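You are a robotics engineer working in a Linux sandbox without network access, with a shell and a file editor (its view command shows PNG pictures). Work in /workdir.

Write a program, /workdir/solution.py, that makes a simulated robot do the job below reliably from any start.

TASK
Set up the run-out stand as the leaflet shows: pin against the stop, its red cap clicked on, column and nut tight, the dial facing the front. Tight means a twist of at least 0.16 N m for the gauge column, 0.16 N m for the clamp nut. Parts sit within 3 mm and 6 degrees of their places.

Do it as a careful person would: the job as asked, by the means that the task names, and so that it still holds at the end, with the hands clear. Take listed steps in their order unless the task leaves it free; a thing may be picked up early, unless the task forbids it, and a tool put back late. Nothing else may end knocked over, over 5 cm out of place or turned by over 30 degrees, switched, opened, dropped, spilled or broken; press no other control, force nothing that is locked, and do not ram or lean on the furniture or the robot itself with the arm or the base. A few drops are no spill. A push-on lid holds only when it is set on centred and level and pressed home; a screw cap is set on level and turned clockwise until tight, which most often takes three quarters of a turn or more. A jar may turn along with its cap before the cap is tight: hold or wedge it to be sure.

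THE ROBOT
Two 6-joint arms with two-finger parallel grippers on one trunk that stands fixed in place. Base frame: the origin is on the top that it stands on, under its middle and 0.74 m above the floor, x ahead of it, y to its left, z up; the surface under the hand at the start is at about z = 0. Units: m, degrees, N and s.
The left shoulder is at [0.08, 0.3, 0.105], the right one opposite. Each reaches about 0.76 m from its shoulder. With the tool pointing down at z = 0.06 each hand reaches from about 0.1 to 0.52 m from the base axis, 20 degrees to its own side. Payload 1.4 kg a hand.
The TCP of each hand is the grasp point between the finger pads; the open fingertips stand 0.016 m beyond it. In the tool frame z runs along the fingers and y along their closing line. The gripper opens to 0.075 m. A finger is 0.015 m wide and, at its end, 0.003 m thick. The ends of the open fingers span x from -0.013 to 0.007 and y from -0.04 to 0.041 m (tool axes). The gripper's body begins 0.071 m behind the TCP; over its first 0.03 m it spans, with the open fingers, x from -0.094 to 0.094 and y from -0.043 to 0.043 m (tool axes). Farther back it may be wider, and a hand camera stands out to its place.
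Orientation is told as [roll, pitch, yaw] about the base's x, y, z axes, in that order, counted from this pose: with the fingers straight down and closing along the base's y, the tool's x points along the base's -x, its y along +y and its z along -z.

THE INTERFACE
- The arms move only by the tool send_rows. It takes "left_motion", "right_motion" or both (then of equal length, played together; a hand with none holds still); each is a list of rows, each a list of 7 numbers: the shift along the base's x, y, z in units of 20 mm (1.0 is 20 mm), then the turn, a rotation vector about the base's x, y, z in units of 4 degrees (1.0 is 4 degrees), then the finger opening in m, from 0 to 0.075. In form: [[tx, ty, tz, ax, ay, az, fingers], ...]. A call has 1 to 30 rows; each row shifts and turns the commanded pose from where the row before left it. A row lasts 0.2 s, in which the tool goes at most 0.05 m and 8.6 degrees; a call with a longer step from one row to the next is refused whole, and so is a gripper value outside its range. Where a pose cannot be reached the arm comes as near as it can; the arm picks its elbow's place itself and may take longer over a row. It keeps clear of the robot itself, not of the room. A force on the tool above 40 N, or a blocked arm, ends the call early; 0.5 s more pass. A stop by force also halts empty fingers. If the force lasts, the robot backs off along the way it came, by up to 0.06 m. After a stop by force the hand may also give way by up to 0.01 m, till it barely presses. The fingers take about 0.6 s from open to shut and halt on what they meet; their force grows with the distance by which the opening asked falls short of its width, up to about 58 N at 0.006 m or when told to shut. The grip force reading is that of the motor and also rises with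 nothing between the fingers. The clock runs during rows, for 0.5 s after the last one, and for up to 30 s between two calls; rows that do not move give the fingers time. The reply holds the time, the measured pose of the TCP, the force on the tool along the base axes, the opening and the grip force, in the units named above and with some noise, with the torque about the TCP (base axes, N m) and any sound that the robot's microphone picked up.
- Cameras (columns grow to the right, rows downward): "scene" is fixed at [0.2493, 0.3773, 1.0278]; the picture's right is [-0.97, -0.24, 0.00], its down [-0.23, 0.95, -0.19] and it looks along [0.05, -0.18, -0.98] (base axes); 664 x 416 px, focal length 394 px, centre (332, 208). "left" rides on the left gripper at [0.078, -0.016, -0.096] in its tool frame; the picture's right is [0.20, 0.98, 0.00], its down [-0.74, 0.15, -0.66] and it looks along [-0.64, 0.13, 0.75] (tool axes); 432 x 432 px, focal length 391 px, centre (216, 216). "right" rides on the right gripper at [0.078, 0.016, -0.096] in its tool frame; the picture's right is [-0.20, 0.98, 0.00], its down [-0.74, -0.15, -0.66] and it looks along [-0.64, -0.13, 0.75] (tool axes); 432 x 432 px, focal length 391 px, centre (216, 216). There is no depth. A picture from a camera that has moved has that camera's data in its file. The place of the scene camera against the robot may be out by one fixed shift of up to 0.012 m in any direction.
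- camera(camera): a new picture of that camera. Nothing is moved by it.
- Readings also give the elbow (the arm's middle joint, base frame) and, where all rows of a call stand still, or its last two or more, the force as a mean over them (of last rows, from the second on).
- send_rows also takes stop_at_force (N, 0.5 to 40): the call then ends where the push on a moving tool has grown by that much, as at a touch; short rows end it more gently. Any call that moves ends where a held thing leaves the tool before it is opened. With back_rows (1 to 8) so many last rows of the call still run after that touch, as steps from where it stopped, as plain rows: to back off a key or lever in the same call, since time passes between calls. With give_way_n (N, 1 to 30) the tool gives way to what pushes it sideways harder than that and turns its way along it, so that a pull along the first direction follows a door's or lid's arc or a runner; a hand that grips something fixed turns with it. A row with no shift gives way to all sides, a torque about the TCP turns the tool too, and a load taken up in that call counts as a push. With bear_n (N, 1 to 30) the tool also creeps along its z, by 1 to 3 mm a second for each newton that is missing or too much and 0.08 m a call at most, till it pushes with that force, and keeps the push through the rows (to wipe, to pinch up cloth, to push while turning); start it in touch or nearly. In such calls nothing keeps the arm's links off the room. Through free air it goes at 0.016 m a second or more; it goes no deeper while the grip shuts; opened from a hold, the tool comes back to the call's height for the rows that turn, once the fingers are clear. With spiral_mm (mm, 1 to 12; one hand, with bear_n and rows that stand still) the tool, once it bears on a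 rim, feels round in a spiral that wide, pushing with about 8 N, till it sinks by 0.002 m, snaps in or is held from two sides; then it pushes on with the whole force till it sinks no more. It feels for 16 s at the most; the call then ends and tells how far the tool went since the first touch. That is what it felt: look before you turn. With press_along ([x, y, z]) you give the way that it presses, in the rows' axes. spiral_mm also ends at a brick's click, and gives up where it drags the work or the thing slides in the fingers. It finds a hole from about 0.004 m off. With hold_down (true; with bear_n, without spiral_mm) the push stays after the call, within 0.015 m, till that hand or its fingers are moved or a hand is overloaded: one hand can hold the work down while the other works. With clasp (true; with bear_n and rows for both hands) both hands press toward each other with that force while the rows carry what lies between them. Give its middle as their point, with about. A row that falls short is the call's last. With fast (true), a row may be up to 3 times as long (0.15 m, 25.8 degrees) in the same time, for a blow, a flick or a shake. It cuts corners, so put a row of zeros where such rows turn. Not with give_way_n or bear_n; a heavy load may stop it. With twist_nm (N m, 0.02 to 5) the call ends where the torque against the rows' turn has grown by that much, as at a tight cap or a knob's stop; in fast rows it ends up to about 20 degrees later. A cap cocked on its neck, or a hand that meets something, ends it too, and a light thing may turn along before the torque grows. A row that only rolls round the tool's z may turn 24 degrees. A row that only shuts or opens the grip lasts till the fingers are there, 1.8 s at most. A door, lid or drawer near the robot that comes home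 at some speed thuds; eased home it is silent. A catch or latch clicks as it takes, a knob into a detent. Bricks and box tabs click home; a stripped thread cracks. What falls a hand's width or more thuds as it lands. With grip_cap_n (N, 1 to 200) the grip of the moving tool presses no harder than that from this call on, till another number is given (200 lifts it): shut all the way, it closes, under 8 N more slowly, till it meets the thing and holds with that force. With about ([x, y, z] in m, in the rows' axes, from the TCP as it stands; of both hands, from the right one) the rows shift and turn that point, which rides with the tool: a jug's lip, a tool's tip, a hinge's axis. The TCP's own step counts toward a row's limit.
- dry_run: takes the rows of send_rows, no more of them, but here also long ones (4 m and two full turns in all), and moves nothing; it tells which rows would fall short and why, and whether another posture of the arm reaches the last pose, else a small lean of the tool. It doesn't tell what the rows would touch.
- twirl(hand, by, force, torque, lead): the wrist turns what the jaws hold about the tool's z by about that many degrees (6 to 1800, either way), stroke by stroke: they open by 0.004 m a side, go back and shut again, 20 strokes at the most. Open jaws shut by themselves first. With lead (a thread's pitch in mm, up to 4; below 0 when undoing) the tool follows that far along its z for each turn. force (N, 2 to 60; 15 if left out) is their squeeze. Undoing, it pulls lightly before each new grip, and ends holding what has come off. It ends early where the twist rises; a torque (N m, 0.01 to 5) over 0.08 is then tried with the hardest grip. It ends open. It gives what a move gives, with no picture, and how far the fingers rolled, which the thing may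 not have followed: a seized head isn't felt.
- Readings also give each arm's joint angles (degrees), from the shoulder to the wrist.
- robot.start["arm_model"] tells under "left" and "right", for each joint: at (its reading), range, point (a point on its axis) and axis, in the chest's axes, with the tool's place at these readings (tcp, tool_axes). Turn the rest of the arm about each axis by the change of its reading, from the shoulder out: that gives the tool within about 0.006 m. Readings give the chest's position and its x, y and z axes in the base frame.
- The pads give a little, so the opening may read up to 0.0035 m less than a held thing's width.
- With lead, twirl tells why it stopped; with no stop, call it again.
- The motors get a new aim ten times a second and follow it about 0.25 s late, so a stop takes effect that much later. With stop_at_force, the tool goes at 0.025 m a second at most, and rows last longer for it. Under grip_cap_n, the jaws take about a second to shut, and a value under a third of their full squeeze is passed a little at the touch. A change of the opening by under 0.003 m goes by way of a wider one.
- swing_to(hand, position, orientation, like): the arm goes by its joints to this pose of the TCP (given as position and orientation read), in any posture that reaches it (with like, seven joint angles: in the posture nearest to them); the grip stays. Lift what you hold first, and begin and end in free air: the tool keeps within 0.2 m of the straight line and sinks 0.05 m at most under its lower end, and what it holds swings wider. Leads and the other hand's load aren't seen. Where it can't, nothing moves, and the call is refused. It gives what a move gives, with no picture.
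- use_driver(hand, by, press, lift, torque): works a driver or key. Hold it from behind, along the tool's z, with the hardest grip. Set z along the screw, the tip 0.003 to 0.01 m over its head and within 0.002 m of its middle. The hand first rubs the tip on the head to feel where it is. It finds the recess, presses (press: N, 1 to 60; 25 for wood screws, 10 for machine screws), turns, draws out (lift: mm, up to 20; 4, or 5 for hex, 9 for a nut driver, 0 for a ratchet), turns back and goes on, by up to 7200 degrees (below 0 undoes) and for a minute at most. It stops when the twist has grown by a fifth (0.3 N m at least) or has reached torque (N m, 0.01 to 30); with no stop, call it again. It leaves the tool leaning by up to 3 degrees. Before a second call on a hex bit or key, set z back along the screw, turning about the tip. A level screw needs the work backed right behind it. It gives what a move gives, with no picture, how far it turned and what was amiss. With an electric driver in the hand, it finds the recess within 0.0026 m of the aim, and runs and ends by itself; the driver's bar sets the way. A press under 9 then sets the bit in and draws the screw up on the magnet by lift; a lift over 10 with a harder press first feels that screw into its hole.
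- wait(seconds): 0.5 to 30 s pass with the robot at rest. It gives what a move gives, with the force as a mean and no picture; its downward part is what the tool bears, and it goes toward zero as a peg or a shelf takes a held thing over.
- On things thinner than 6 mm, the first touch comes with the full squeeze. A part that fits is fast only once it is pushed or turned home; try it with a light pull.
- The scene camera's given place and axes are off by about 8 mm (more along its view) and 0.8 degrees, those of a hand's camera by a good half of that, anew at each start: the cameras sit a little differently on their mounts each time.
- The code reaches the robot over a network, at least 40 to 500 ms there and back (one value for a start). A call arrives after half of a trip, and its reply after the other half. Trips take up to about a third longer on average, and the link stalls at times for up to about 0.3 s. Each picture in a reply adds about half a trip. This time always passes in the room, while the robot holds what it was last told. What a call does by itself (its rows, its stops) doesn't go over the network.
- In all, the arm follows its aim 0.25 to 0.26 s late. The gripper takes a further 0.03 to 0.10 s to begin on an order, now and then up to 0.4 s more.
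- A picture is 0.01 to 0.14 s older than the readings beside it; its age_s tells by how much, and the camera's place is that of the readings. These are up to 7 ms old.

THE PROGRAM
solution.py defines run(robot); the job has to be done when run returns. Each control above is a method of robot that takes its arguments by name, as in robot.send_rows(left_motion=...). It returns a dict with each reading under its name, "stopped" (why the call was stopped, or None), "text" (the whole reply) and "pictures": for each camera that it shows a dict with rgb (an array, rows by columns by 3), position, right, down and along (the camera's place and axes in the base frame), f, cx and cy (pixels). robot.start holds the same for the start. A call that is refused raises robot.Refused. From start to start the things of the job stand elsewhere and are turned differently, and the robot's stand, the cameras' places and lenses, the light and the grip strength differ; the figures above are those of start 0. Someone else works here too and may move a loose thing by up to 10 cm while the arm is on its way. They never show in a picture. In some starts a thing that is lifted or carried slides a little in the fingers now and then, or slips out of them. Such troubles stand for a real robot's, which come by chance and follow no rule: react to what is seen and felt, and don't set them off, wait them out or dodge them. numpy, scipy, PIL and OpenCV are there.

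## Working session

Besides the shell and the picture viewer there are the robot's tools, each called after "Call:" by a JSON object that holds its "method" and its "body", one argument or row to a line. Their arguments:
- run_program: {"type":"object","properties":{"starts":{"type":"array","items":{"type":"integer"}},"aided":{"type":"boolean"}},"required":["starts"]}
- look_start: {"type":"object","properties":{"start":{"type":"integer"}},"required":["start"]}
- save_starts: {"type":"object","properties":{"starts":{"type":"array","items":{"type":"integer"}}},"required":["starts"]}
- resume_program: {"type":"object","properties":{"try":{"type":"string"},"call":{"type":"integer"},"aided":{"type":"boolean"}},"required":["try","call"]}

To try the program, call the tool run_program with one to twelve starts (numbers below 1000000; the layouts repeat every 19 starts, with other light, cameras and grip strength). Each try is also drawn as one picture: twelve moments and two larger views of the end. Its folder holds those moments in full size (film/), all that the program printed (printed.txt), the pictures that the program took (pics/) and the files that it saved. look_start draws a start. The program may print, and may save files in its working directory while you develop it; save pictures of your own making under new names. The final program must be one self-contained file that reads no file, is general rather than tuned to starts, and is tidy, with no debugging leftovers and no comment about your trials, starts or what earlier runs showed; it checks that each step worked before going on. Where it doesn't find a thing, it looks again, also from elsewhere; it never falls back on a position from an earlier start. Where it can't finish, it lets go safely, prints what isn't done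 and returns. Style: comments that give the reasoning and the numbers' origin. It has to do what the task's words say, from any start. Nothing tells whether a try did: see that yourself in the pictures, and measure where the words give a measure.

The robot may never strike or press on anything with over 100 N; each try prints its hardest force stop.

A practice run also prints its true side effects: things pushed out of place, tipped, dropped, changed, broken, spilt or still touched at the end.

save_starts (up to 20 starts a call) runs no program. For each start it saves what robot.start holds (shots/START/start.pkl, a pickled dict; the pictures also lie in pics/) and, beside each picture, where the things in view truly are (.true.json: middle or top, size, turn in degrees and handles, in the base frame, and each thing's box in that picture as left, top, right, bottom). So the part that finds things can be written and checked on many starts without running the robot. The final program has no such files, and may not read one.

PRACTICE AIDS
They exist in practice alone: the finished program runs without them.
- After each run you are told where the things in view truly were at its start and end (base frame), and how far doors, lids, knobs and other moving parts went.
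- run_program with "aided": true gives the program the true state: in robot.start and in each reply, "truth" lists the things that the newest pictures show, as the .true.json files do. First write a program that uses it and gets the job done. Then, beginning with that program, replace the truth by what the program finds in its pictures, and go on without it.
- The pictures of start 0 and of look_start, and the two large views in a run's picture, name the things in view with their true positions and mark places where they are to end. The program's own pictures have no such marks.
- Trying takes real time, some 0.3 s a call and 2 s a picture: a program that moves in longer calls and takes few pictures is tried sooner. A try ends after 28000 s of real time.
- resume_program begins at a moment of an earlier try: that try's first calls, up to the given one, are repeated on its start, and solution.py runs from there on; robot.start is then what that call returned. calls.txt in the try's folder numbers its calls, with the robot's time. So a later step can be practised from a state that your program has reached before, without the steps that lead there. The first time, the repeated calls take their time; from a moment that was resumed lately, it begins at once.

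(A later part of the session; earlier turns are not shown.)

```bash
cd /workdir; cat src/g_finder.py
```

```text
# ---------------------------------------------------------------- finding things

def guesses(view, eye, kind, stances, floor, known, wanted, count=5):
    """Rough poses of a thing that lies on a level floor, where a picture shows something not yet known.

    wanted tells for points whether the thing's middle may be there. Gives (score, pose, how rough in metres).
    """
    free = cv2.dilate(view.cover(known, inv(eye)) | view.blind, np.ones((7, 7))) == 0
    paint = (free & (view.colours == kind.colour)).astype(np.float32)
    seeds = cv2.blur(paint, (9, 9)) > 0.3
    if not floor:       # the room beyond the mat is grey too
        seeds &= cv2.blur((view.colours == MAT).astype(np.float32), (31, 31)) > 0.2
    rows, columns = np.nonzero(seeds)
    height = floor + np.mean([apply(stance, kind.middle)[2] for stance, _ in stances])
    rays = view.rays(np.c_[columns, rows]) @ eye[:3, :3].T
    spots = eye[:3, 3] + rays * ((eye[2, 3] - height) / np.maximum(-rays[:, 2:], 1e-3))
    spots = spots[wanted(spots)] if len(spots) else spots
    found = []
    while len(spots) > 8:       # patch by patch, as the outline changes with the side from which it is seen
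        patch = np.linalg.norm(spots - spots[0], axis=1) < 2 * kind.radius + 0.03
        seeds, spots = spots[patch], spots[~patch]
        if len(seeds) > 8:
            found += _search_patch(view, eye, kind, stances, floor, seeds, view.field * free[..., None], paint)
    best = []
    for guess in sorted(found, key=lambda guess: -guess[0]):
        if len(best) < count and not any(alike(kind, guess[1], other[1], 3 * guess[2]) for other in best):
            best.append(guess)
    return best


def _search_patch(view, eye, kind, stances, floor, seeds, field, paint):
    """The best place near the seeds for each stance and heading, by the picture's edges and colour."""
    to_camera, centre = inv(eye), seeds.mean(0) * [1, 1, 0] + floor * Z
    pixel = apply(to_camera, centre)[2] / view.f
    step = max(1.8 * pixel, kind.radius / 16)
    field, paint = (cv2.GaussianBlur(image, (0, 0), 0.75 * step / pixel) for image in (field, paint))
    # Steel shows its colour only in places, so the middle may lie some way from any seed.
    reach = round(0.6 * kind.radius / step)
    cells = ((seeds - centre)[:, :2] / step).round().astype(int)
    corner = cells.min(0) - reach
    grid = np.zeros(cells.max(0) - corner + reach + 1, np.uint8)
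    grid[tuple((cells - corner).T)] = 1
    cells = np.argwhere(cv2.dilate(grid, cv2.getStructuringElement(cv2.MORPH_ELLIPSE, (2 * reach + 1,) * 2))) + corner
    shifts = np.c_[cells * step, np.zeros(len(cells))]
    seen_shifts = (shifts @ eye[:3, :3]).astype(np.float32)[:, None]
    found = []
    for stance, period in stances:
        across = np.linalg.norm(apply(stance, kind.shape.edges[:, :3])[:, :2], axis=1).max()
        for heading in np.arange(0, period, 1.5 * step / across / DEG) if period > 360 / ROUND else [0]:
            pose = frame(about(Z, heading), centre) @ stance
            points, normals, weights = (a[::1 + len(a) // 90] for a in view.silhouette(kind.shape, to_camera @ pose))
            edge = apply(to_camera @ pose, points).astype(np.float32)
            inside = (0.6 * edge[::6] + 0.4 * apply(to_camera @ pose, kind.middle)).astype(np.float32)
            scores = agreement(field, view.pixels(edge + seen_shifts), normals, weights)
            scores += 0.1 * sample(paint, view.pixels(inside + seen_shifts)).mean(1)
            found.append((scores.max(), shifted(pose, shifts[scores.argmax()]), step))
    return found


def alike(kind, A, B, within):
    """Whether two poses of a thing put all its points in the same places, but for its symmetry."""
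    D = inv(A) @ B @ kind.turns
    shift = np.linalg.norm(D[:, :3, :3] @ kind.middle + D[:, :3, 3] - kind.middle, axis=1)
    swing = np.sqrt(np.maximum(0, 3 - np.trace(D[:, :3, :3], axis1=1, axis2=2))) - 0.13 * (len(kind.turns) >= ROUND)
    return (shift + kind.radius * np.maximum(swing, 0)).min() < within


def right_colours(view, kind, seen):
    """Whether a thing at a pose in the camera's frame has its own colour.

    A dial shows its white face or its dark back, the cap its plain top or its dark hole.
    """
    if kind is DIAL:
        hub = apply(seen, MM * DIAL_HUB * Z)
        front = unit(hub) @ seen[:3, 1]
        disc = apply(seen, MM * np.array([(x, -9.6 * np.sign(front), DIAL_HUB + z) for x in (-12, 12) for z in (-12, 12)]))
        if abs(front) < 0.25 or not view.shows(hub, -0.02) or sample(view.blind, view.pixels(disc)[None]).any():
            return True
        light = np.median(view.tone[(view.colours == MAT) | (view.blind == 0)])
        return (np.median(sample(view.tone, view.pixels(disc)[None])) > 0.9 * light) == (front > 0)
    if kind is CAP and abs(unit(seen[:3, 3]) @ seen[:3, 2]) > 0.5:
        open_end = seen[:3, 3] @ seen[:3, 2] > 0
        face = [(x, y, 0 if open_end else 16.6) for x, y in ((0, 0), (10, 0), (-10, 0), (0, 10), (0, -10))]
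        middle, *round_it = sample(view.tone[..., 0].copy(), view.pixels(apply(seen, MM * np.array(face)))[None])[0]
        if (middle < 0.7 * np.median(round_it)) != open_end:
            return False
    colours = view.colours[view.cover(kind.shape, seen) > view.blind]
    return kind.colour == GREY or (colours == kind.colour).sum() > 0.35 * len(colours)


def in_scene(view, kind, known, feet):
    """The best fit of a large thing in the scene camera's picture, if it is a sure one."""
    eye, fits = camera_pose(view.picture), []

    def wanted(spots):
        return (spots[:, 0] > 0) & (np.linalg.norm(spots[:, None] - feet, axis=2).min(1) < 0.3 + 1.8 * kind.radius)

    for _, pose, rough in guesses(view, eye, kind, kind.stances, 0, known, wanted, 8):
        fits.append(view.match(kind.shape, inv(eye) @ pose, doubt([rough / MM, rough / MM, 8], [0.8, 0.8, 3]),
                               Shape().fill(known, inv(eye)), 2))
    fits = [(fit.score * fit.length / (fit.length + 60), fit.pose) for fit in fits if fit]
    belief, seen = max(fits, key=lambda fit: fit[0], default=(0, None))
    log('scene', kind.name, '%.2f' % belief)  #dbg
    if belief > Bench.GOOD:
        pose = eye @ seen
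        return frame(about(Z, bearing(pose[:3, 0])), pose[:3, 3] * [1, 1, 0])


# belief: the share of its edge that was found, less for a part view; pairs: of views and matches, best first.
Fit = namedtuple('Fit', 'belief pose option pairs')


class Finder:
    """Puts things on the map, at first and again after they have moved."""
    REACH = 0.66        # farther from its foot the arm can take nothing up
    # Joints 2 to 6 for looking round with the hand well above the parts: by the foot, mid-table and far out.
    CLOSE, NEAR, FAR = DEG * np.array([-58, 146, 99, 0, 0]), Hand.DRAWN_IN, DEG * np.array([-5, 74, 99, 0, 0])

    def __init__(self, bench, middle):
        self.bench, self.hand, self.survey = bench, bench.hand, bench.survey
        self.heading = bearing(middle - self.hand.arm.foot)

    def _fit(self, view, thing, pose, covariance):
        return view.match(thing.kind.shape, inv(self.survey.camera(view.q)) @ pose,
                          covariance + self.survey.view_doubt(view.q, pose), self.bench.screens(view, [thing]), 2)

    def _best_views(self, views, thing, pose):
        """Up to three pictures that show most of a thing at a pose, and largest."""
        def worth(view):
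            seen = inv(self.survey.camera(view.q)) @ pose
            if not view.shows(apply(seen, thing.kind.middle), thing.kind.radius):
                return 0
            return view.trace(thing.kind.shape, seen, self.bench.screens(view, [thing]))[2].sum() / np.linalg.norm(seen[:3, 3])

        worths = [worth(view) for view in views]
        return [views[i] for i in np.argsort(worths)[::-1][:3] if worths[i] > 0.3 * max(worths)]

    def rank(self, thing, options, views):
        """The fits that the pictures bear out near some rough poses, best first."""
        kind, fits = thing.kind, []
        for pose, covariance in options:
            showing = self._best_views(views, thing, pose)
            first = showing and self._fit(showing[0], thing, pose, covariance)
            if not first or first.score < Bench.GOOD - 0.05:
                continue
            fitted = self.survey.camera(showing[0].q) @ first.pose
            if any(alike(kind, fitted, fit.pose, 0.002) for fit in fits):
                continue
            matches = [first] + [self._fit(view, thing, fitted, 0.3 * covariance) for view in showing[1:]]
            pairs = sorted([pair for pair in zip(showing, matches) if pair[1]], key=lambda pair: -pair[1].score)
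            # A short piece of edge fits nearly anywhere, so it takes a good part of the whole to convince.
            found = sum(m.score * m.length * (1 if right_colours(view, kind, m.pose) else 0.6) for view, m in pairs)
            belief = found / (sum(m.length for _, m in pairs) + 0.2 * View.silhouette(kind.shape, first.pose)[2].sum())
            fits.append(Fit(belief - 0.03 * (fitted[2, 2] < 0.9), fitted, (pose, covariance), pairs))
        fits.sort(key=lambda fit: -fit.belief)
        log(' rank', kind.name, len(views), len(options), [round(float(fit.belief), 2) for fit in fits[:4]], fits and show(fits[0].pose))  #dbg
        return [fit for fit in fits if fit.belief > Bench.GOOD - 0.05]

    def choose(self, thing, options_in, views, least):
        """Put a thing on the map where the pictures show it; options_in gives rough poses for some pictures.

        What is faint, cut off or far away may be something else, so the hand goes and takes a closer look.
        """
        def convinces(fit, least):
            return fit.belief > least and min(np.linalg.norm(match.pose[:3, 3]) for _, match in fit.pairs) < 0.47

        fits, seen = self.rank(thing, options_in(views), views), []
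        best = fits[0] if fits and convinces(fits[0], 0.64) else None
        for fit in fits:
            middle = apply(fit.pose, thing.kind.middle)
            if not best and len(seen) < 3 and all(np.linalg.norm(middle - other) > 0.05 for other in seen):
                seen.append(middle)
                close = list(filter(None, [self.bench.inspect(middle, 0, 45, 0.2 + thing.kind.radius)]))
                views += close
                closer = self.rank(thing, [fit.option] + options_in(close), close) if close else [fit]
                best = closer[0] if closer and convinces(closer[0], least) else None
        if best:
            (view, match), *others = best.pairs
            self.bench.enter(thing, *best.option)
            self.survey.add(thing.key, view.q, match)
            log('  found', thing.kind.name, snap(thing.kind.name, view, [(thing.kind.shape, match.pose)]))  #dbg
            for view, _ in others:
                self.bench.sight(view, thing)
        return bool(best)

    def on_floor(self, thing, views, stances, near, within, floor=0.0, under=(), lean=0.3):
        """Rough poses of a thing on the table, or on top of other things, that are worth a closer fit."""
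        known, found, options = self.bench.obstacles([thing, *under]), [], []

        def wanted(spots):
            ok = np.linalg.norm((spots - near)[:, :2], axis=1) < within
            for other in under:
                ok &= other.kind.shape.distance(apply(inv(self.bench.pose(other)), spots * [1, 1, 0] + 0.8 * floor * Z)) < 0
            return ok

        for view in views:
            found += guesses(view, self.survey.camera(view.q), thing.kind, stances, floor, known, wanted, 4 + len(stances))
        for _, pose, rough in sorted(found, key=lambda guess: -guess[0]):
            if len(options) < 8 + 3 * len(stances) and not any(alike(thing.kind, pose, other, 2 * rough) for other, _ in options):
                spread = doubt([1.5 * rough / MM, 1.5 * rough / MM, 0.3 + 0.6 * lean], [lean, lean, 4])
                to_part = carried(frame(pose[:3, :3], -pose[:3, :3] @ thing.kind.middle))
                options.append((pose, to_part @ spread @ to_part.T))
        return options

    def in_holder(self, thing):
        """The poses that a part can have in its hole of the holder, whichever way round that stands."""
        if thing.kind not in HOLES:
            return []
        x, z = HOLES[thing.kind]
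        return [(holder @ turn @ at(x, 0, z, about(Z, heading)), doubt([2, 2, 0.5], [1, 1, 8]))
                for holder in self.bench.poses(HOLDER) for turn in HOLDER.turns
                for heading in (range(0, 360, 30) if thing.kind is DIAL else [0])]

    def upright(self, thing, views, least):
        """Search for a thing that stands as it was laid out."""
        def options_in(views):
            return self.in_holder(thing) or self.on_floor(thing, views, thing.kind.stances[:1], self.hand.arm.foot, self.REACH)

        return self.choose(thing, options_in, views, least)

    def anyhow(self, thing, views, near, within, least, hints=(), lean=0.3):
        """Search for a thing that may lie on any side, on the table, the plate or the holder."""
        stances = thing.kind.stances[thing.kind in HOLES:]

        def options_in(views):
            options = [*hints, *self.in_holder(thing), *self.on_floor(thing, views, stances, near, within, lean=lean)]
            for other in self.bench.loose(PLATE) + self.bench.loose(HOLDER) if thing.kind.grips else ():
                floor = MM * (SEAT if other.kind is PLATE else HOLDER_TOP)
                options += self.on_floor(thing, views, stances, near, within, floor, [other], lean)
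            return options

        return self.choose(thing, options_in, views, least)

    def sweep(self, posture):
        """Pictures of all the table that the arm can work on; each overlaps two thirds of the last."""
        headings, views = self.heading + np.arange(-72, 73, 18), []
        for heading in headings[::1 if self.hand.q[0] < self.heading * DEG else -1]:
            if self.bench.space().reach(np.r_[heading * DEG, posture]):
                views.append(self.hand.look())
        return views

    def note_spots(self, views):
        """Where a part may be put down: bare mat in some picture, or where a part stands now."""
        bench, disc = self.bench, np.array([0.012 * r * about(Z, a)[:, 0] for r in range(4) for a in range(0, 360, 30)])
        bench.spots = [bench.pose(thing)[:3, 3] * [1, 1, 0] for thing in bench.things if thing.kind.grips and not bench.sunk(thing)]
        for r, heading in itertools.product((0.23, 0.28, 0.33), self.heading + np.arange(-90, 91, 6)):
            spot = self.hand.arm.foot + r * about(Z, heading)[:, 0]
            for view in views:
                seen = apply(inv(self.survey.camera(view.q)), spot + disc)
                if view.shows(seen[0], -0.045) and (view.colours[tuple(view.pixels(seen).astype(int).T[::-1])] == MAT).all():
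                    bench.spots.append(spot)
                    break

    def first(self):
        """Find everything, and learn the arm's errors on the way; False if the work is not for this arm."""
        bench, hand = self.bench, self.hand
        for gap in 0.02, 0.045, OPEN:
            hand.grip(gap)
            hand.seat_camera(hand.look())
        bench.unsure = Shape().block((-900, -900, 0), (900, 900, 95))       # the column is the tallest on the table
        views, scene = self.sweep(self.NEAR), bench.scene()
        if not self.upright(bench.plate, views[len(views) // 2 - 1:][:3], bench.SURE):
            views += self.sweep(self.FAR)
            if not self.upright(bench.plate, views, bench.SURE):
                return False
        if np.linalg.norm(bench.pose(bench.plate)[:3, 3] - hand.arm.foot) > 0.44:
            return False
        for view, thing in itertools.product(views, bench.loose(LEAFLET)):
            bench.sight(view, thing)
        # Large things go first, so that small ones are not taken for their corners.
        kinds = [HOLDER, STOP, SLEEVE, CAP, ARM, VEE, VEE, COLUMN, NUT, PIN, DIAL, ROD] + [LEAFLET] * (not bench.loose(LEAFLET))
        missing = [Thing(kind) for kind in kinds]
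        missing = [thing for thing in missing if thing.kind in HOLES or not self.upright(thing, views, bench.SURE)]
        for holder in bench.poses(HOLDER):
            bench.unsure.fill(Shape().block((-88, -35, 0), (88, 35, 165)), holder)
            views += filter(None, [bench.inspect(holder[:3, 3] + 0.08 * Z, heading, 55, 0.27) for heading in (-35, 35)])
        missing = [thing for thing in missing if thing.kind not in HOLES or not self.upright(thing, views, bench.GOOD)]
        for posture in self.CLOSE, self.FAR:
            if missing:
                more = self.sweep(posture)
                missing = [thing for thing in missing if not self.upright(thing, more, bench.SURE)]
                views += more
        missing = [thing for thing in missing if not self.upright(thing, views, bench.GOOD)]
        for thing in missing:
            if thing.kind is not LEAFLET and not self.anyhow(thing, views, hand.arm.foot, self.REACH, bench.GOOD):
                self.again(thing, bench.pose(bench.plate))
        bench.unsure = Shape()
        self.calibrate(scene)
        self.note_spots(views)
        return True

    def calibrate(self, scene):
        """See the plate from seven sides, which tells the errors of all joints apart; then place the scene camera."""
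        bench = self.bench
        for heading, slant, distance, y in ((0, 35, 0.26, 0), (70, 35, 0.22, 0), (60, 55, 0.16, 20), (0, 10, 0.2, 0),
                                            (0, 60, 0.18, -33), (-60, 55, 0.16, 20), (-90, 35, 0.2, 0)):
            view = bench.inspect(apply(bench.pose(bench.plate), MM * np.array([0, y, SEAT])), heading, slant, distance)
            if view and not bench.sight(view, bench.plate):
                self.again(bench.plate, bench.pose(bench.plate))
                scene = bench.scene()
        log('errors', self.survey.errors / DEG, six(offset(self.hand.nominal, self.survey.mount)))  #dbg
        eye, plate = camera_pose(scene.picture), bench.pose(bench.plate)
        match = scene.match(PLATE.shape, inv(eye) @ plate, doubt([20, 20, 10], [0.6, 0.6, 2]), bench.solids([bench.plate], eye))
        if match and match.score > bench.SURE:
            bench.scene_eye = plate @ inv(match.pose)
        if match: log('scene eye', '%.2f' % match.score, six(offset(inv(eye) @ plate, match.pose)))  #dbg

    def again(self, thing, last, hints=()):
        """Find a thing that has been moved or has fallen: first round its last pose, then everywhere."""
        bench, near, views = self.bench, last[:3, 3] * [1, 1, 0], []
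        riders = {other: inv(last) @ bench.pose(other) for other in bench.things if thing.kind is HOLDER and bench.sunk(other)}
        riders.update({other: other.seat for other in bench.fitted() if thing is bench.plate})
        tall = max(corners[:, 2].max() for corners in thing.kind.shape.corners) if thing.kind not in HOLES else 0.03
        bench.unsure = Shape().lathe([(130, 0, 0), (130, tall / MM, 0)], near / MM)
        bench.things = [other for other in bench.things if other is not thing and other not in riders]
        for other, pose in riders.items():
            bench.unsure.fill(other.kind.shape, last @ pose)
        hints = [(pose, doubt(2.5, 3)) for pose in hints]

        def found():
            for sides in (-30, 30), (-80, 80, 0):
                views.extend(filter(None, [bench.inspect(near + 0.02 * Z, side, 35 if side else 10, 0.28) for side in sides]))
                if self.anyhow(thing, views, near, 0.17, bench.SURE, hints):
                    return True
            if self.anyhow(thing, views, near, 0.17, bench.SURE, lean=8):
                return True
            views.extend(self.sweep(self.CLOSE) + self.sweep(self.NEAR) + self.sweep(self.FAR))
            return self.anyhow(thing, views, self.hand.arm.foot, self.REACH, bench.GOOD, hints, 5)

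        try:
            if not found():
                raise Setback('the %s is not to be found' % thing.kind.name)
        finally:
            bench.things += riders
            bench.unsure = Shape()
        for other, pose in riders.items():
            if other.seat is None:
                self.choose(other, lambda _, other=other: self.in_holder(other), views, bench.FAINT)
```

```bash
cd /workdir; cat src/h_fitter.py
```

```text
# ---------------------------------------------------------------- picking up and fitting

BACK = at(0, 0, -45)        # from here the camera sees a part just beyond the fingertips
PLAY = 0.02                 # how much wider than a part the fingers come to it
HOVER = 0.014               # the gap at which a part is first held over its place


class Planner:
    """Finds grips that serve at both ends of a carry, and rests for a change of grip where there are none."""
    REGRIP = 5.0        # the cost of one more carry

    def __init__(self, bench, thing, grips):
        self.bench, self.thing, self.kind, self.grips = bench, thing, thing.kind, grips
        self.poses, self.widths, self.liking = map(np.array, zip(*grips))
        self.spaces = {(width, play): bench.space(width + play, False, [thing])
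                       for width in set(self.widths) for play in (PLAY, PLAY / 2)}

    def access(self, place, play, through=True):
        """For each grip and each turn of the part, what it costs to have the hand on it at a place.

        With through, the way in and out counts too, and whether the camera sees the part from there.
        """
        poses = place.pose @ self.kind.turns @ self.poses[:, None]
        costs, out = np.full(poses.shape[:2], np.inf), (place.depth + HOVER) * place.way
        for width in set(self.widths):
            space = self.spaces[width, play]
            ok = (self.widths == width)[:, None] & (poses[..., 2, 2] < 0.1) & (abs(poses[..., 2, 1]) < 0.6)
            costs[ok] = space.cost(poses[ok][:, None])
            ok &= costs < np.inf
            if through and ok.any():
                T, survey = poses[ok], self.bench.survey
                costs[ok] += space.cost(np.stack([shifted(T, out / 2), shifted(T, out), T @ at(0, 0, -22), T @ BACK], 1))
                costs[ok] += 1.5 * space.obstacles.hides(T[:, :3, 3], (T @ BACK @ survey.mount)[:, :3, 3])
                costs[ok] += 0.3 * abs(survey.motor_joints(T)[:, 4:]).sum(1)
        return costs

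    def seating(self, goal):
        """The same for the part's final place; what is screwed on needs room for a long clockwise stroke."""
        costs = self.access(goal, PLAY / 2)
        if self.kind in SCREWED:
            free = self.access(goal, PLAY, False) < 2
            run = np.cumprod([np.roll(free, steps, 1) for steps in range(12)], 0).sum(0)
            costs += np.where(run > 3, 0.7 * (12 - run), np.inf)
        return costs

    def picks(self, taking, setting):
        """Grips, each with a turn of the part as it lies, best first."""
        total = taking + setting[:, None]
        order = zip(*np.unravel_index(np.argsort(total, None)[:12], total.shape))
        return [(self.grips[g], self.kind.turns[i]) for g, i in order if total[g, i] < np.inf]

    def rests(self, setting):
        """Rests from which the part can get to its place, each at the cost of that; also the grips' costs there."""
        rests = self.bench.rests(self.thing)
        holds = np.array([self.access(rest, PLAY).min(1) for rest in rests]).reshape(len(rests), len(self.grips))
        regrips = self.REGRIP + np.array([rest.cost for rest in rests])
        onward = (holds + setting).min(1) + regrips
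        if rests:
            hops = np.array([(hold + holds + 0.5 * self.liking).min(1) for hold in holds]) + regrips[:, None]
            for _ in range(2):
                onward = np.minimum(onward, (hops + onward).min(1))
        return [rest._replace(cost=cost) for rest, cost in zip(rests, onward)], holds

    def setting(self, goal):
        return self.seating(goal).min(1) + self.liking

    def first_leg(self, start, goal):
        """The rests to choose from if the part cannot go straight to its place, and the picks that get it there."""
        taking, setting = self.access(start, PLAY), self.setting(goal)
        direct = (taking.min(1) + setting).min()
        rests, holds = self.rests(setting) if direct > self.REGRIP + 3 else ([], [])
        log(' plan', self.kind.name, 'direct %.1f' % direct, len(rests))  #dbg
        if rests:
            holds = holds + 0.5 * self.liking + np.array([rest.cost for rest in rests])[:, None]
            log('   via %.1f' % (holds + taking.min(1)).min(), show(rests[(holds + taking.min(1)).min(1).argmin()].pose))  #dbg
            if (holds + taking.min(1)).min() < direct:
                return rests, self.picks(taking, holds.min(0))
        return [], self.picks(taking, setting)


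class Fitter:
    """Takes a part from where it is to its place."""
    PITCH = 0.00125         # of the M8 threads
    TWIST = 0.3             # nearly twice what is asked, as the torque is only reckoned from the motors
    STROKE = 204            # degrees that the 30 rows of one call turn

    def __init__(self, bench):
        self.bench, self.hand, self.survey = bench, bench.hand, bench.survey
        self.looked_for = None      # the part that a search has just found; a fainter match will do for it
        self.first_hold = None      # how the part lay in the fingers as they closed, or after it last slid
        self.exit = None            # the straight way out of the tight place that the hand is in

    def withdraw(self):
        exit, self.exit = self.exit, None
        if exit is not None:
            self.hand.line(exit, 0.006)
        self.hand.resume()

    def grasp(self, thing, picks, out):
        """Close the fingers on a part, by the first of the picks that the arm can get to."""
        bench, hand = self.bench, self.hand
        bench.watch()
        for grip, turn in picks:
            T, gap = bench.pose(thing) @ turn @ grip.pose, min(OPEN, grip.width + PLAY)
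            space, hand.opening = bench.space(max(gap, hand.gap)), gap
            if space.go(T @ BACK, then=[T, shifted(T, out)]):
                break
        else:
            raise Setback('the arm cannot get at the ' + thing.kind.name)
        log(' pick', thing.kind.name, show(grip.pose), (hand.q / DEG).round())  #dbg
        least, self.looked_for = bench.GOOD - 0.05 if thing is self.looked_for else bench.SURE, None
        for _ in range(3):
            view = hand.look()
            match = bench.sight(view, thing, least) or bench.sight(view, thing, bench.SURE, 7)
            if not match:
                raise Missing(thing)
            pose = self.survey.camera(view.q) @ match.pose @ turn
            T = pose @ grip.pose
            if np.linalg.norm((T @ BACK)[:3, 3] - hand.tool[:3, 3]) < 0.008:
                break
            hand.line(T @ BACK)
        bench.watch(view)
        self.exit = T @ BACK
        hand.line(shifted(T @ at(0, 0, -5), 0.005 * Z))
        hand.settle(shifted(T, 0.004 * Z), within=0.0008)       # leaning fingertips would wedge on the mat
        hand.line(T, 0.002)
        hold = inv(hand.tool) @ pose
        self.close(thing, grip.width)
        log('  gripped', hand.gap, hand.reply[hand.side + '_grip_force'], six(offset(inv(grip.pose), hold)))  #dbg
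        # The pads centre the part and square it up, but leave it as it was in their own plane.
        slid = offset(np.eye(4), hold @ grip.pose) * [1, 0, 1, 0, 1, 0]
        bench.held = thing
        bench.hold = self.first_hold = nudge(np.eye(4), slid) @ inv(grip.pose)
        self.exit = shifted(T, out)

    def close(self, thing, width):
        """Shut the fingers, and make sure by their opening that the part is between them."""
        hand, gap = self.hand, self.hand.opening
        hand.grip(0)
        if not -0.005 < hand.gap - width < 0.002:
            log('  closed on', hand.gap)  #dbg
            hand.grip(gap)
            raise Missing(thing)
        hand.width = width

    def open(self, play=PLAY / 2):
        """Take the push off and let go; the map then has the part where the fingers had it."""
        bench, hand = self.bench, self.hand
        tool, width, hand.width = hand.tool, hand.width, None
        hand.line(tool)
        hand.grip(width + play)
        bench.enter(bench.held, tool @ bench.hold, doubt(1.5, 1.5))
        bench.held, self.exit = None, tool @ BACK

    def check_hold(self, view):
        """See how the part lies in the fingers now; it may have slid between the pads, most likely downward."""
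        bench = self.bench
        kind, to_part = bench.held.kind, carried(self.first_hold)
        expected, screens = inv(self.survey.mount) @ self.first_hold, bench.screens(view, [bench.held])
        down, best, least = np.r_[self.hand.tool[2, :3] * [MM, 0, MM], 0, 0, 0], None, bench.FAINT
        for mm, degrees, sunk in (0.8, 1.5, 1), (2.5, 7, 4):
            spread = doubt([mm, 0.4, mm], [0.7, degrees, 0.7]) + sunk ** 2 * np.outer(down, down)
            match = view.match(kind.shape, expected, to_part @ spread @ to_part.T, screens)
            if match and match.score > least:
                best, least, slid = match, match.score + 0.04, sunk > 1
        if best:
            log('  hold', 'score %.2f len %d' % (best.score, best.length), six(offset(np.eye(4), self.survey.mount @ best.pose @ inv(self.first_hold))), 'SLID' * slid, snap('hold', view, [(kind.shape, best.pose)]))  #dbg
            bench.hold = self.survey.mount @ best.pose
            self.first_hold = bench.hold if slid else self.first_hold
        else:
            log('  hold NOT SEEN', snap('hold', view, [(kind.shape, expected)]))  #dbg
            self.hand.grip(0)       # a new reading of the opening tells whether it is gone

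    def plate_here(self, view):
        """The plate's pose as this very picture has it, so that what is left of the arm's errors cancels."""
        bench = self.bench
        stand, screens = bench.stand(), bench.screens(view, [bench.plate] + bench.fitted())
        expected, covariance = self.survey.expect(view.q, bench.plate.key)
        match = view.match(stand, expected, 2 * covariance + doubt([0.7, 0.7, 0.3], 0.1), screens)
        if match: log('  plate', 'score %.2f len %d' % (match.score, match.length), six(offset(expected, match.pose)), snap('plate', view, [(stand, match.pose)] + ([(bench.held.kind.shape, inv(self.survey.mount) @ bench.hold)] if bench.held else [])))  #dbg
        if not match or match.length < 60:      # too little of it is in view to tell
            return bench.pose(bench.plate)
        if match.score < bench.SURE:            # it may have been pushed along
            spread = doubt([5, 5, 0.3], [0.1, 0.1, 2])
            wide = view.match(stand, expected, covariance + spread, screens)
            if wide and wide.score > max(bench.SURE, match.score + 0.12):
                log('  plate shifted', 'score %.2f' % wide.score, six(offset(expected, wide.pose)))  #dbg
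                match = wide
                bench.enter(bench.plate, bench.pose(bench.plate), spread)
                self.survey.add(bench.plate.key, view.q, match)
            elif match.score < bench.FAINT:
                raise Missing(bench.plate)
        return self.survey.camera(view.q) @ match.pose

    def bring(self, places, final=False):
        """Carry the held part to just before the best of some places; gives that place and the part's turn."""
        bench, kind = self.bench, self.bench.held.kind
        bench.watch()
        planner = Planner(bench, bench.held, [Grip(inv(bench.hold), self.hand.width, 0)])
        costs = np.array([(planner.seating(place) if final else planner.access(place, PLAY / 2))[0] + place.cost for place in places])
        for i, j in zip(*np.unravel_index(np.argsort(costs, None)[:6], costs.shape)):
            place, home = places[i], places[i].pose @ kind.turns[j] @ inv(bench.hold)
            if costs[i, j] < np.inf and bench.space().go(shifted(home, (place.depth + HOVER) * place.way), 0.025, [home]):
                return place, kind.turns[j]
        raise Setback('the arm cannot bring the %s to its place' % kind.name)

    def slide(self, home, way, depth=0, force=0, enough=0.001):
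        """Take the part to a tool pose by short steps, till it stops following; gives how far it stays short.

        If that is more than enough, a push that grows up to the force takes it on.
        """
        hand, tip = self.hand, self.bench.hold[:3, 3]

        def short():
            return (apply(hand.tool, tip) - apply(home, tip)) @ way

        def note(tag):  #dbg
            miss = apply(hand.tool, tip) - apply(home, tip); log('     slide', tag, 'short %.1f' % (short() / MM), ((miss - way * short()) / MM).round(1), six(difference(hand.tool, home))[3:].round(1), hand.force)  #dbg
        level, push, hand.snapped = short(), 5, False
        while level > -0.002 and short() - level < 0.002:       # that much trailing is a push of 7 N at the most
            before, level = level, level - (0.005 if 0.007 < level < depth - 0.005 else 0.002)
            hand.line(shifted(home, level * way), 0.0025, shifted(home, before * way))
            note('level %.1f' % (level / MM))  #dbg
        while push <= force and short() > enough and not hand.snapped and np.linalg.norm(hand.force) < 30:
            before = short()
            hand.press(shifted(home, before * way), tip, -push * way)
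            note('push %d' % push)  #dbg
            push += 5 * (before - short() < 0.001)
        return short()

    def set_down(self, rests):
        """Lay the held part on the handiest of some rests."""
        bench, hand, thing = self.bench, self.hand, self.bench.held
        place, turn = self.bring(rests)
        self.check_hold(hand.look())
        home = place.pose @ turn @ inv(bench.hold)
        self.exit = shifted(home, HOVER * Z)
        hand.settle(shifted(home, 0.004 * Z), within=0.001)
        self.slide(home, Z)
        self.open()
        lying = place.pose @ turn
        bench.enter(thing, frame(lying[:3, :3], [*bench.pose(thing)[:2, 3], lying[2, 3]]), doubt(2, 1.5))
        self.withdraw()

    def line_up(self, seat):
        """Hold the part 4 mm before its place, by sight; gives the tool's pose at home and the way out."""
        bench, hand, kind = self.bench, self.hand, self.bench.held.kind
        for _ in range(5):
            view = hand.look()
            self.check_hold(view)
            plate = self.plate_here(view)
            home, way = plate @ seat @ inv(bench.hold), plate[:3, :3] @ kind.way
            near = shifted(home, (kind.depth + 0.004) * way)
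            miss = difference(hand.tool @ bench.hold, near @ bench.hold)
            log('  miss', six(miss))  #dbg
            hand.settle(near, bench.hold[:3, 3])
            if np.linalg.norm(miss[:3]) < 0.0015:
                break
        return home, way

    def insert(self, seat):
        """Put the held part into its place, or onto the start of its thread; gives the tool's pose at home."""
        bench, hand, kind = self.bench, self.hand, self.bench.held.kind
        # A thread begins up to 7 mm before the seat. The cap snaps at about 15 N; till then the arm bends.
        force, enough = (30, -0.012) if kind is CAP else (15, kind.depth + 0.001 if kind in SCREWED else 0.0015)
        for attempt in range(4):
            home, way = self.line_up(seat)
            self.exit, pose = shifted(home, (kind.depth + 0.008) * way), home @ bench.hold
            short = self.slide(home, way, kind.depth, force, enough)
            if short > enough and not hand.snapped:     # it may be home all the same, if it has slid in the fingers
                self.check_hold(hand.look())
                short = (hand.tool @ bench.hold - pose)[:3, 3] @ way
            if short > max(enough, 0.004) and attempt % 2:      # sight has failed twice: feel for the hole
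                hand.line(hand.tool)
                hand.send([hand.aim] * 3, bear_n=10, spiral_mm=3, press_along=(-way).tolist())
                home = shifted(hand.tool, -((hand.tool @ bench.hold - pose)[:3, 3] @ way) * way)
                short = self.slide(home, way, kind.depth, force, enough)
            log('  insert', kind.name, attempt, 'short %.1f' % (short / MM), hand.snapped)  #dbg
            if hand.snapped or short < enough + 0.0005:
                return pose @ inv(bench.hold)
            hand.line(hand.tool)
            self.withdraw()
        raise Setback('the %s does not go into its place' % kind.name)

    def screw(self, axis):
        """Turn the held part clockwise about the z of its seat, stroke by stroke, until it is tight."""
        bench, hand, thing, hold, width = self.bench, self.hand, self.bench.held, self.bench.hold, self.hand.width

        def tool(degrees, level):
            return axis @ frame(about(Z, degrees), level * Z) @ inv(hold)

        def arc(start, end, level, lead=0.0):
            turns = np.linspace(start, end, 2 + int(abs(end - start) / 7))[1:]
            return self.survey.motor_joints(np.array([tool(a, level + lead * (a - start) / 360) for a in turns]))

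        level, steps = apply(inv(axis), apply(hand.tool, hold[:3, 3]))[2], np.arange(6, self.STROKE + 1, 6)
        space = bench.space(width + PLAY, False, [thing])
        forth, back = (np.cumprod(space.cost(np.array([[tool(sense * a, level), tool(sense * a, 0)] for a in steps])) < 2.5).sum() * 6
                       for sense in (-1, 1))
        while forth > 0 and not hand.allowed(arc(0, -forth, level)):
            forth -= 12
        back = min(back, self.STROKE - forth)
        while back > 0 and not hand.allowed(arc(0, back, level)):
            back -= 12
        log('  strokes', forth, back, 'level %.1f' % (level / MM))  #dbg
        start, total, press, tight = 0, 0, 0.003, False
        while not tight and total < 10 * 360 and forth + back > 40:     # neither thread has more than six turns
            try:
                stopped = hand.follow(arc(start, -forth, level - press, self.PITCH), twist_nm=self.TWIST) or ''
                now = inv(axis) @ hand.tool @ hold
                turned = (start - bearing(now[:3, 0]) + 30) % 360 - 30
                log('   stroke', stopped[:60], 'turned %.0f' % turned, show(now), hand.force, hand.moment)  #dbg
            finally:        # what is on its thread cannot be drawn out
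                self.open(0.014)
            hand.resume()
            # A stop that comes again at once with a new grip is the seat, not a snag.
            tight, total = 'torque' in stopped and turned < 25 and total > 0, total + max(turned, 30)
            level, press = max(0, level - self.PITCH * turned / 360), 0.0015
            hand.must(arc(start - turned, 0 if tight else back, level))
            self.exit, start = hand.tool @ BACK, back
            if not tight:
                hand.settle(tool(start, level), hold[:3, 3], 0.001, 2)
                self.close(thing, width)
                bench.held = thing
        if not tight:
            self.open()
            raise Setback('the %s does not get tight' % thing.kind.name)

    def measure(self, view, thing, seat):
        """Where on the plate a picture shows a part that should be at a seat, and how far off that looks."""
        kind = thing.kind
        plate = inv(self.survey.camera(view.q)) @ self.plate_here(view)
        spread = in_axes(doubt(1 + 2.5 * kind.way, 2), seat[:3, :3])
        match = view.match(kind.shape, plate @ seat, spread, self.bench.screens(view, [thing]))
        if match: log('  seat', kind.name, 'score %.2f len %d' % (match.score, match.length), 'off %.1f' % (view.apart(kind.shape, plate @ seat, match.pose) / MM), six(offset(plate @ seat, match.pose)), snap('seat', view, [(kind.shape, match.pose)]))  #dbg
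        if match and match.score > self.bench.GOOD:
            return inv(plate) @ match.pose, view.apart(kind.shape, plate @ seat, match.pose)
        return None, np.inf

    def confirm(self, thing, seat):
        """See that a part sits at its seat: from where the hand is and, in doubt, from either side."""
        bench, kind, found = self.bench, thing.kind, None
        for heading in None, -50, 50:
            middle = apply(bench.pose(bench.plate) @ seat, kind.middle)
            view = self.hand.look() if heading is None else bench.inspect(middle, heading, 55, 0.2)
            seen, off = self.measure(view, thing, seat) if view else (None, np.inf)
            found = found if seen is None else seen
            if off < (0.006 if kind is ARM else 0.002):     # the gauge arm's front droops till the nut clamps it
                thing.seat = seen if kind is ARM else seat
                return
        if found is None:
            thing.seat = None
            raise Missing(thing)
        bench.enter(thing, bench.pose(bench.plate) @ found, doubt(1, 1.5))
        raise Setback('the %s does not sit right' % kind.name)

    def goal(self, kind, seat):
        plate = self.bench.pose(self.bench.plate)
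        return Place(plate @ seat, plate[:3, :3] @ kind.way, kind.depth)

    def put_away(self, seat):
        """Lay the held part down where it can be taken anew."""
        thing = self.bench.held
        planner = Planner(self.bench, thing, thing.kind.grips)
        rests = planner.rests(planner.setting(self.goal(thing.kind, seat)))[0]
        self.set_down([rest._replace(cost=min(rest.cost, 50)) for rest in rests])

    def take(self, thing, goal):
        """Get a part into the hand, with a grip that serves at its place; True if it is fast on its thread already."""
        bench, hand, kind = self.bench, self.hand, thing.kind
        for _ in range(4):
            start, away = Place(bench.pose(thing), Z, bench.sunk(thing)), difference(goal.pose, bench.pose(thing))[:3]
            along = away @ goal.way
            partly_in = np.linalg.norm(away - along * goal.way) < 0.01 and -0.006 < along < goal.depth + 0.004
            if partly_in:
                start = Place(start.pose, goal.way, goal.depth - along)
            rests, picks = Planner(bench, thing, kind.grips).first_leg(start, goal)
            self.grasp(thing, picks, (start.depth + HOVER) * start.way)
            gripped = hand.tool
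            if partly_in and kind in SCREWED and self.slide(shifted(gripped, 0.008 * Z), -Z) > 0.003:       # a light pull
                hand.line(gripped)
                return True
            self.withdraw()
            self.check_hold(hand.look())
            if not rests:
                return False
            self.set_down(rests)
        raise Setback('no grip serves for the ' + kind.name)

    def fit(self, thing, seat):
        """Get a part to its seat, from wherever it lies or from the hand."""
        bench, hand, kind = self.bench, self.hand, thing.kind
        goal = self.goal(kind, seat)
        if not bench.held and self.take(thing, goal):
            self.screw(frame(about(Z, bearing(bench.pose(thing)[:3, 0])), [*bench.pose(thing)[:2, 3], goal.pose[2, 3]]))
        else:
            seat = seat @ self.bring([goal], True)[1]
            clear = 0.003 * (kind is PIN)       # the pin comes down clear of the stop, and is then slid up to it
            home = self.insert(shifted(seat, clear * X))
            if kind in SCREWED:
                self.screw(home @ bench.hold)
            else:
                if clear:
                    along = bench.pose(bench.plate)[:3, 0]
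                    self.slide(shifted(hand.tool, -clear * along), along, 0, 5, -0.006)
                self.open()
        self.withdraw()
        self.confirm(thing, seat)
```

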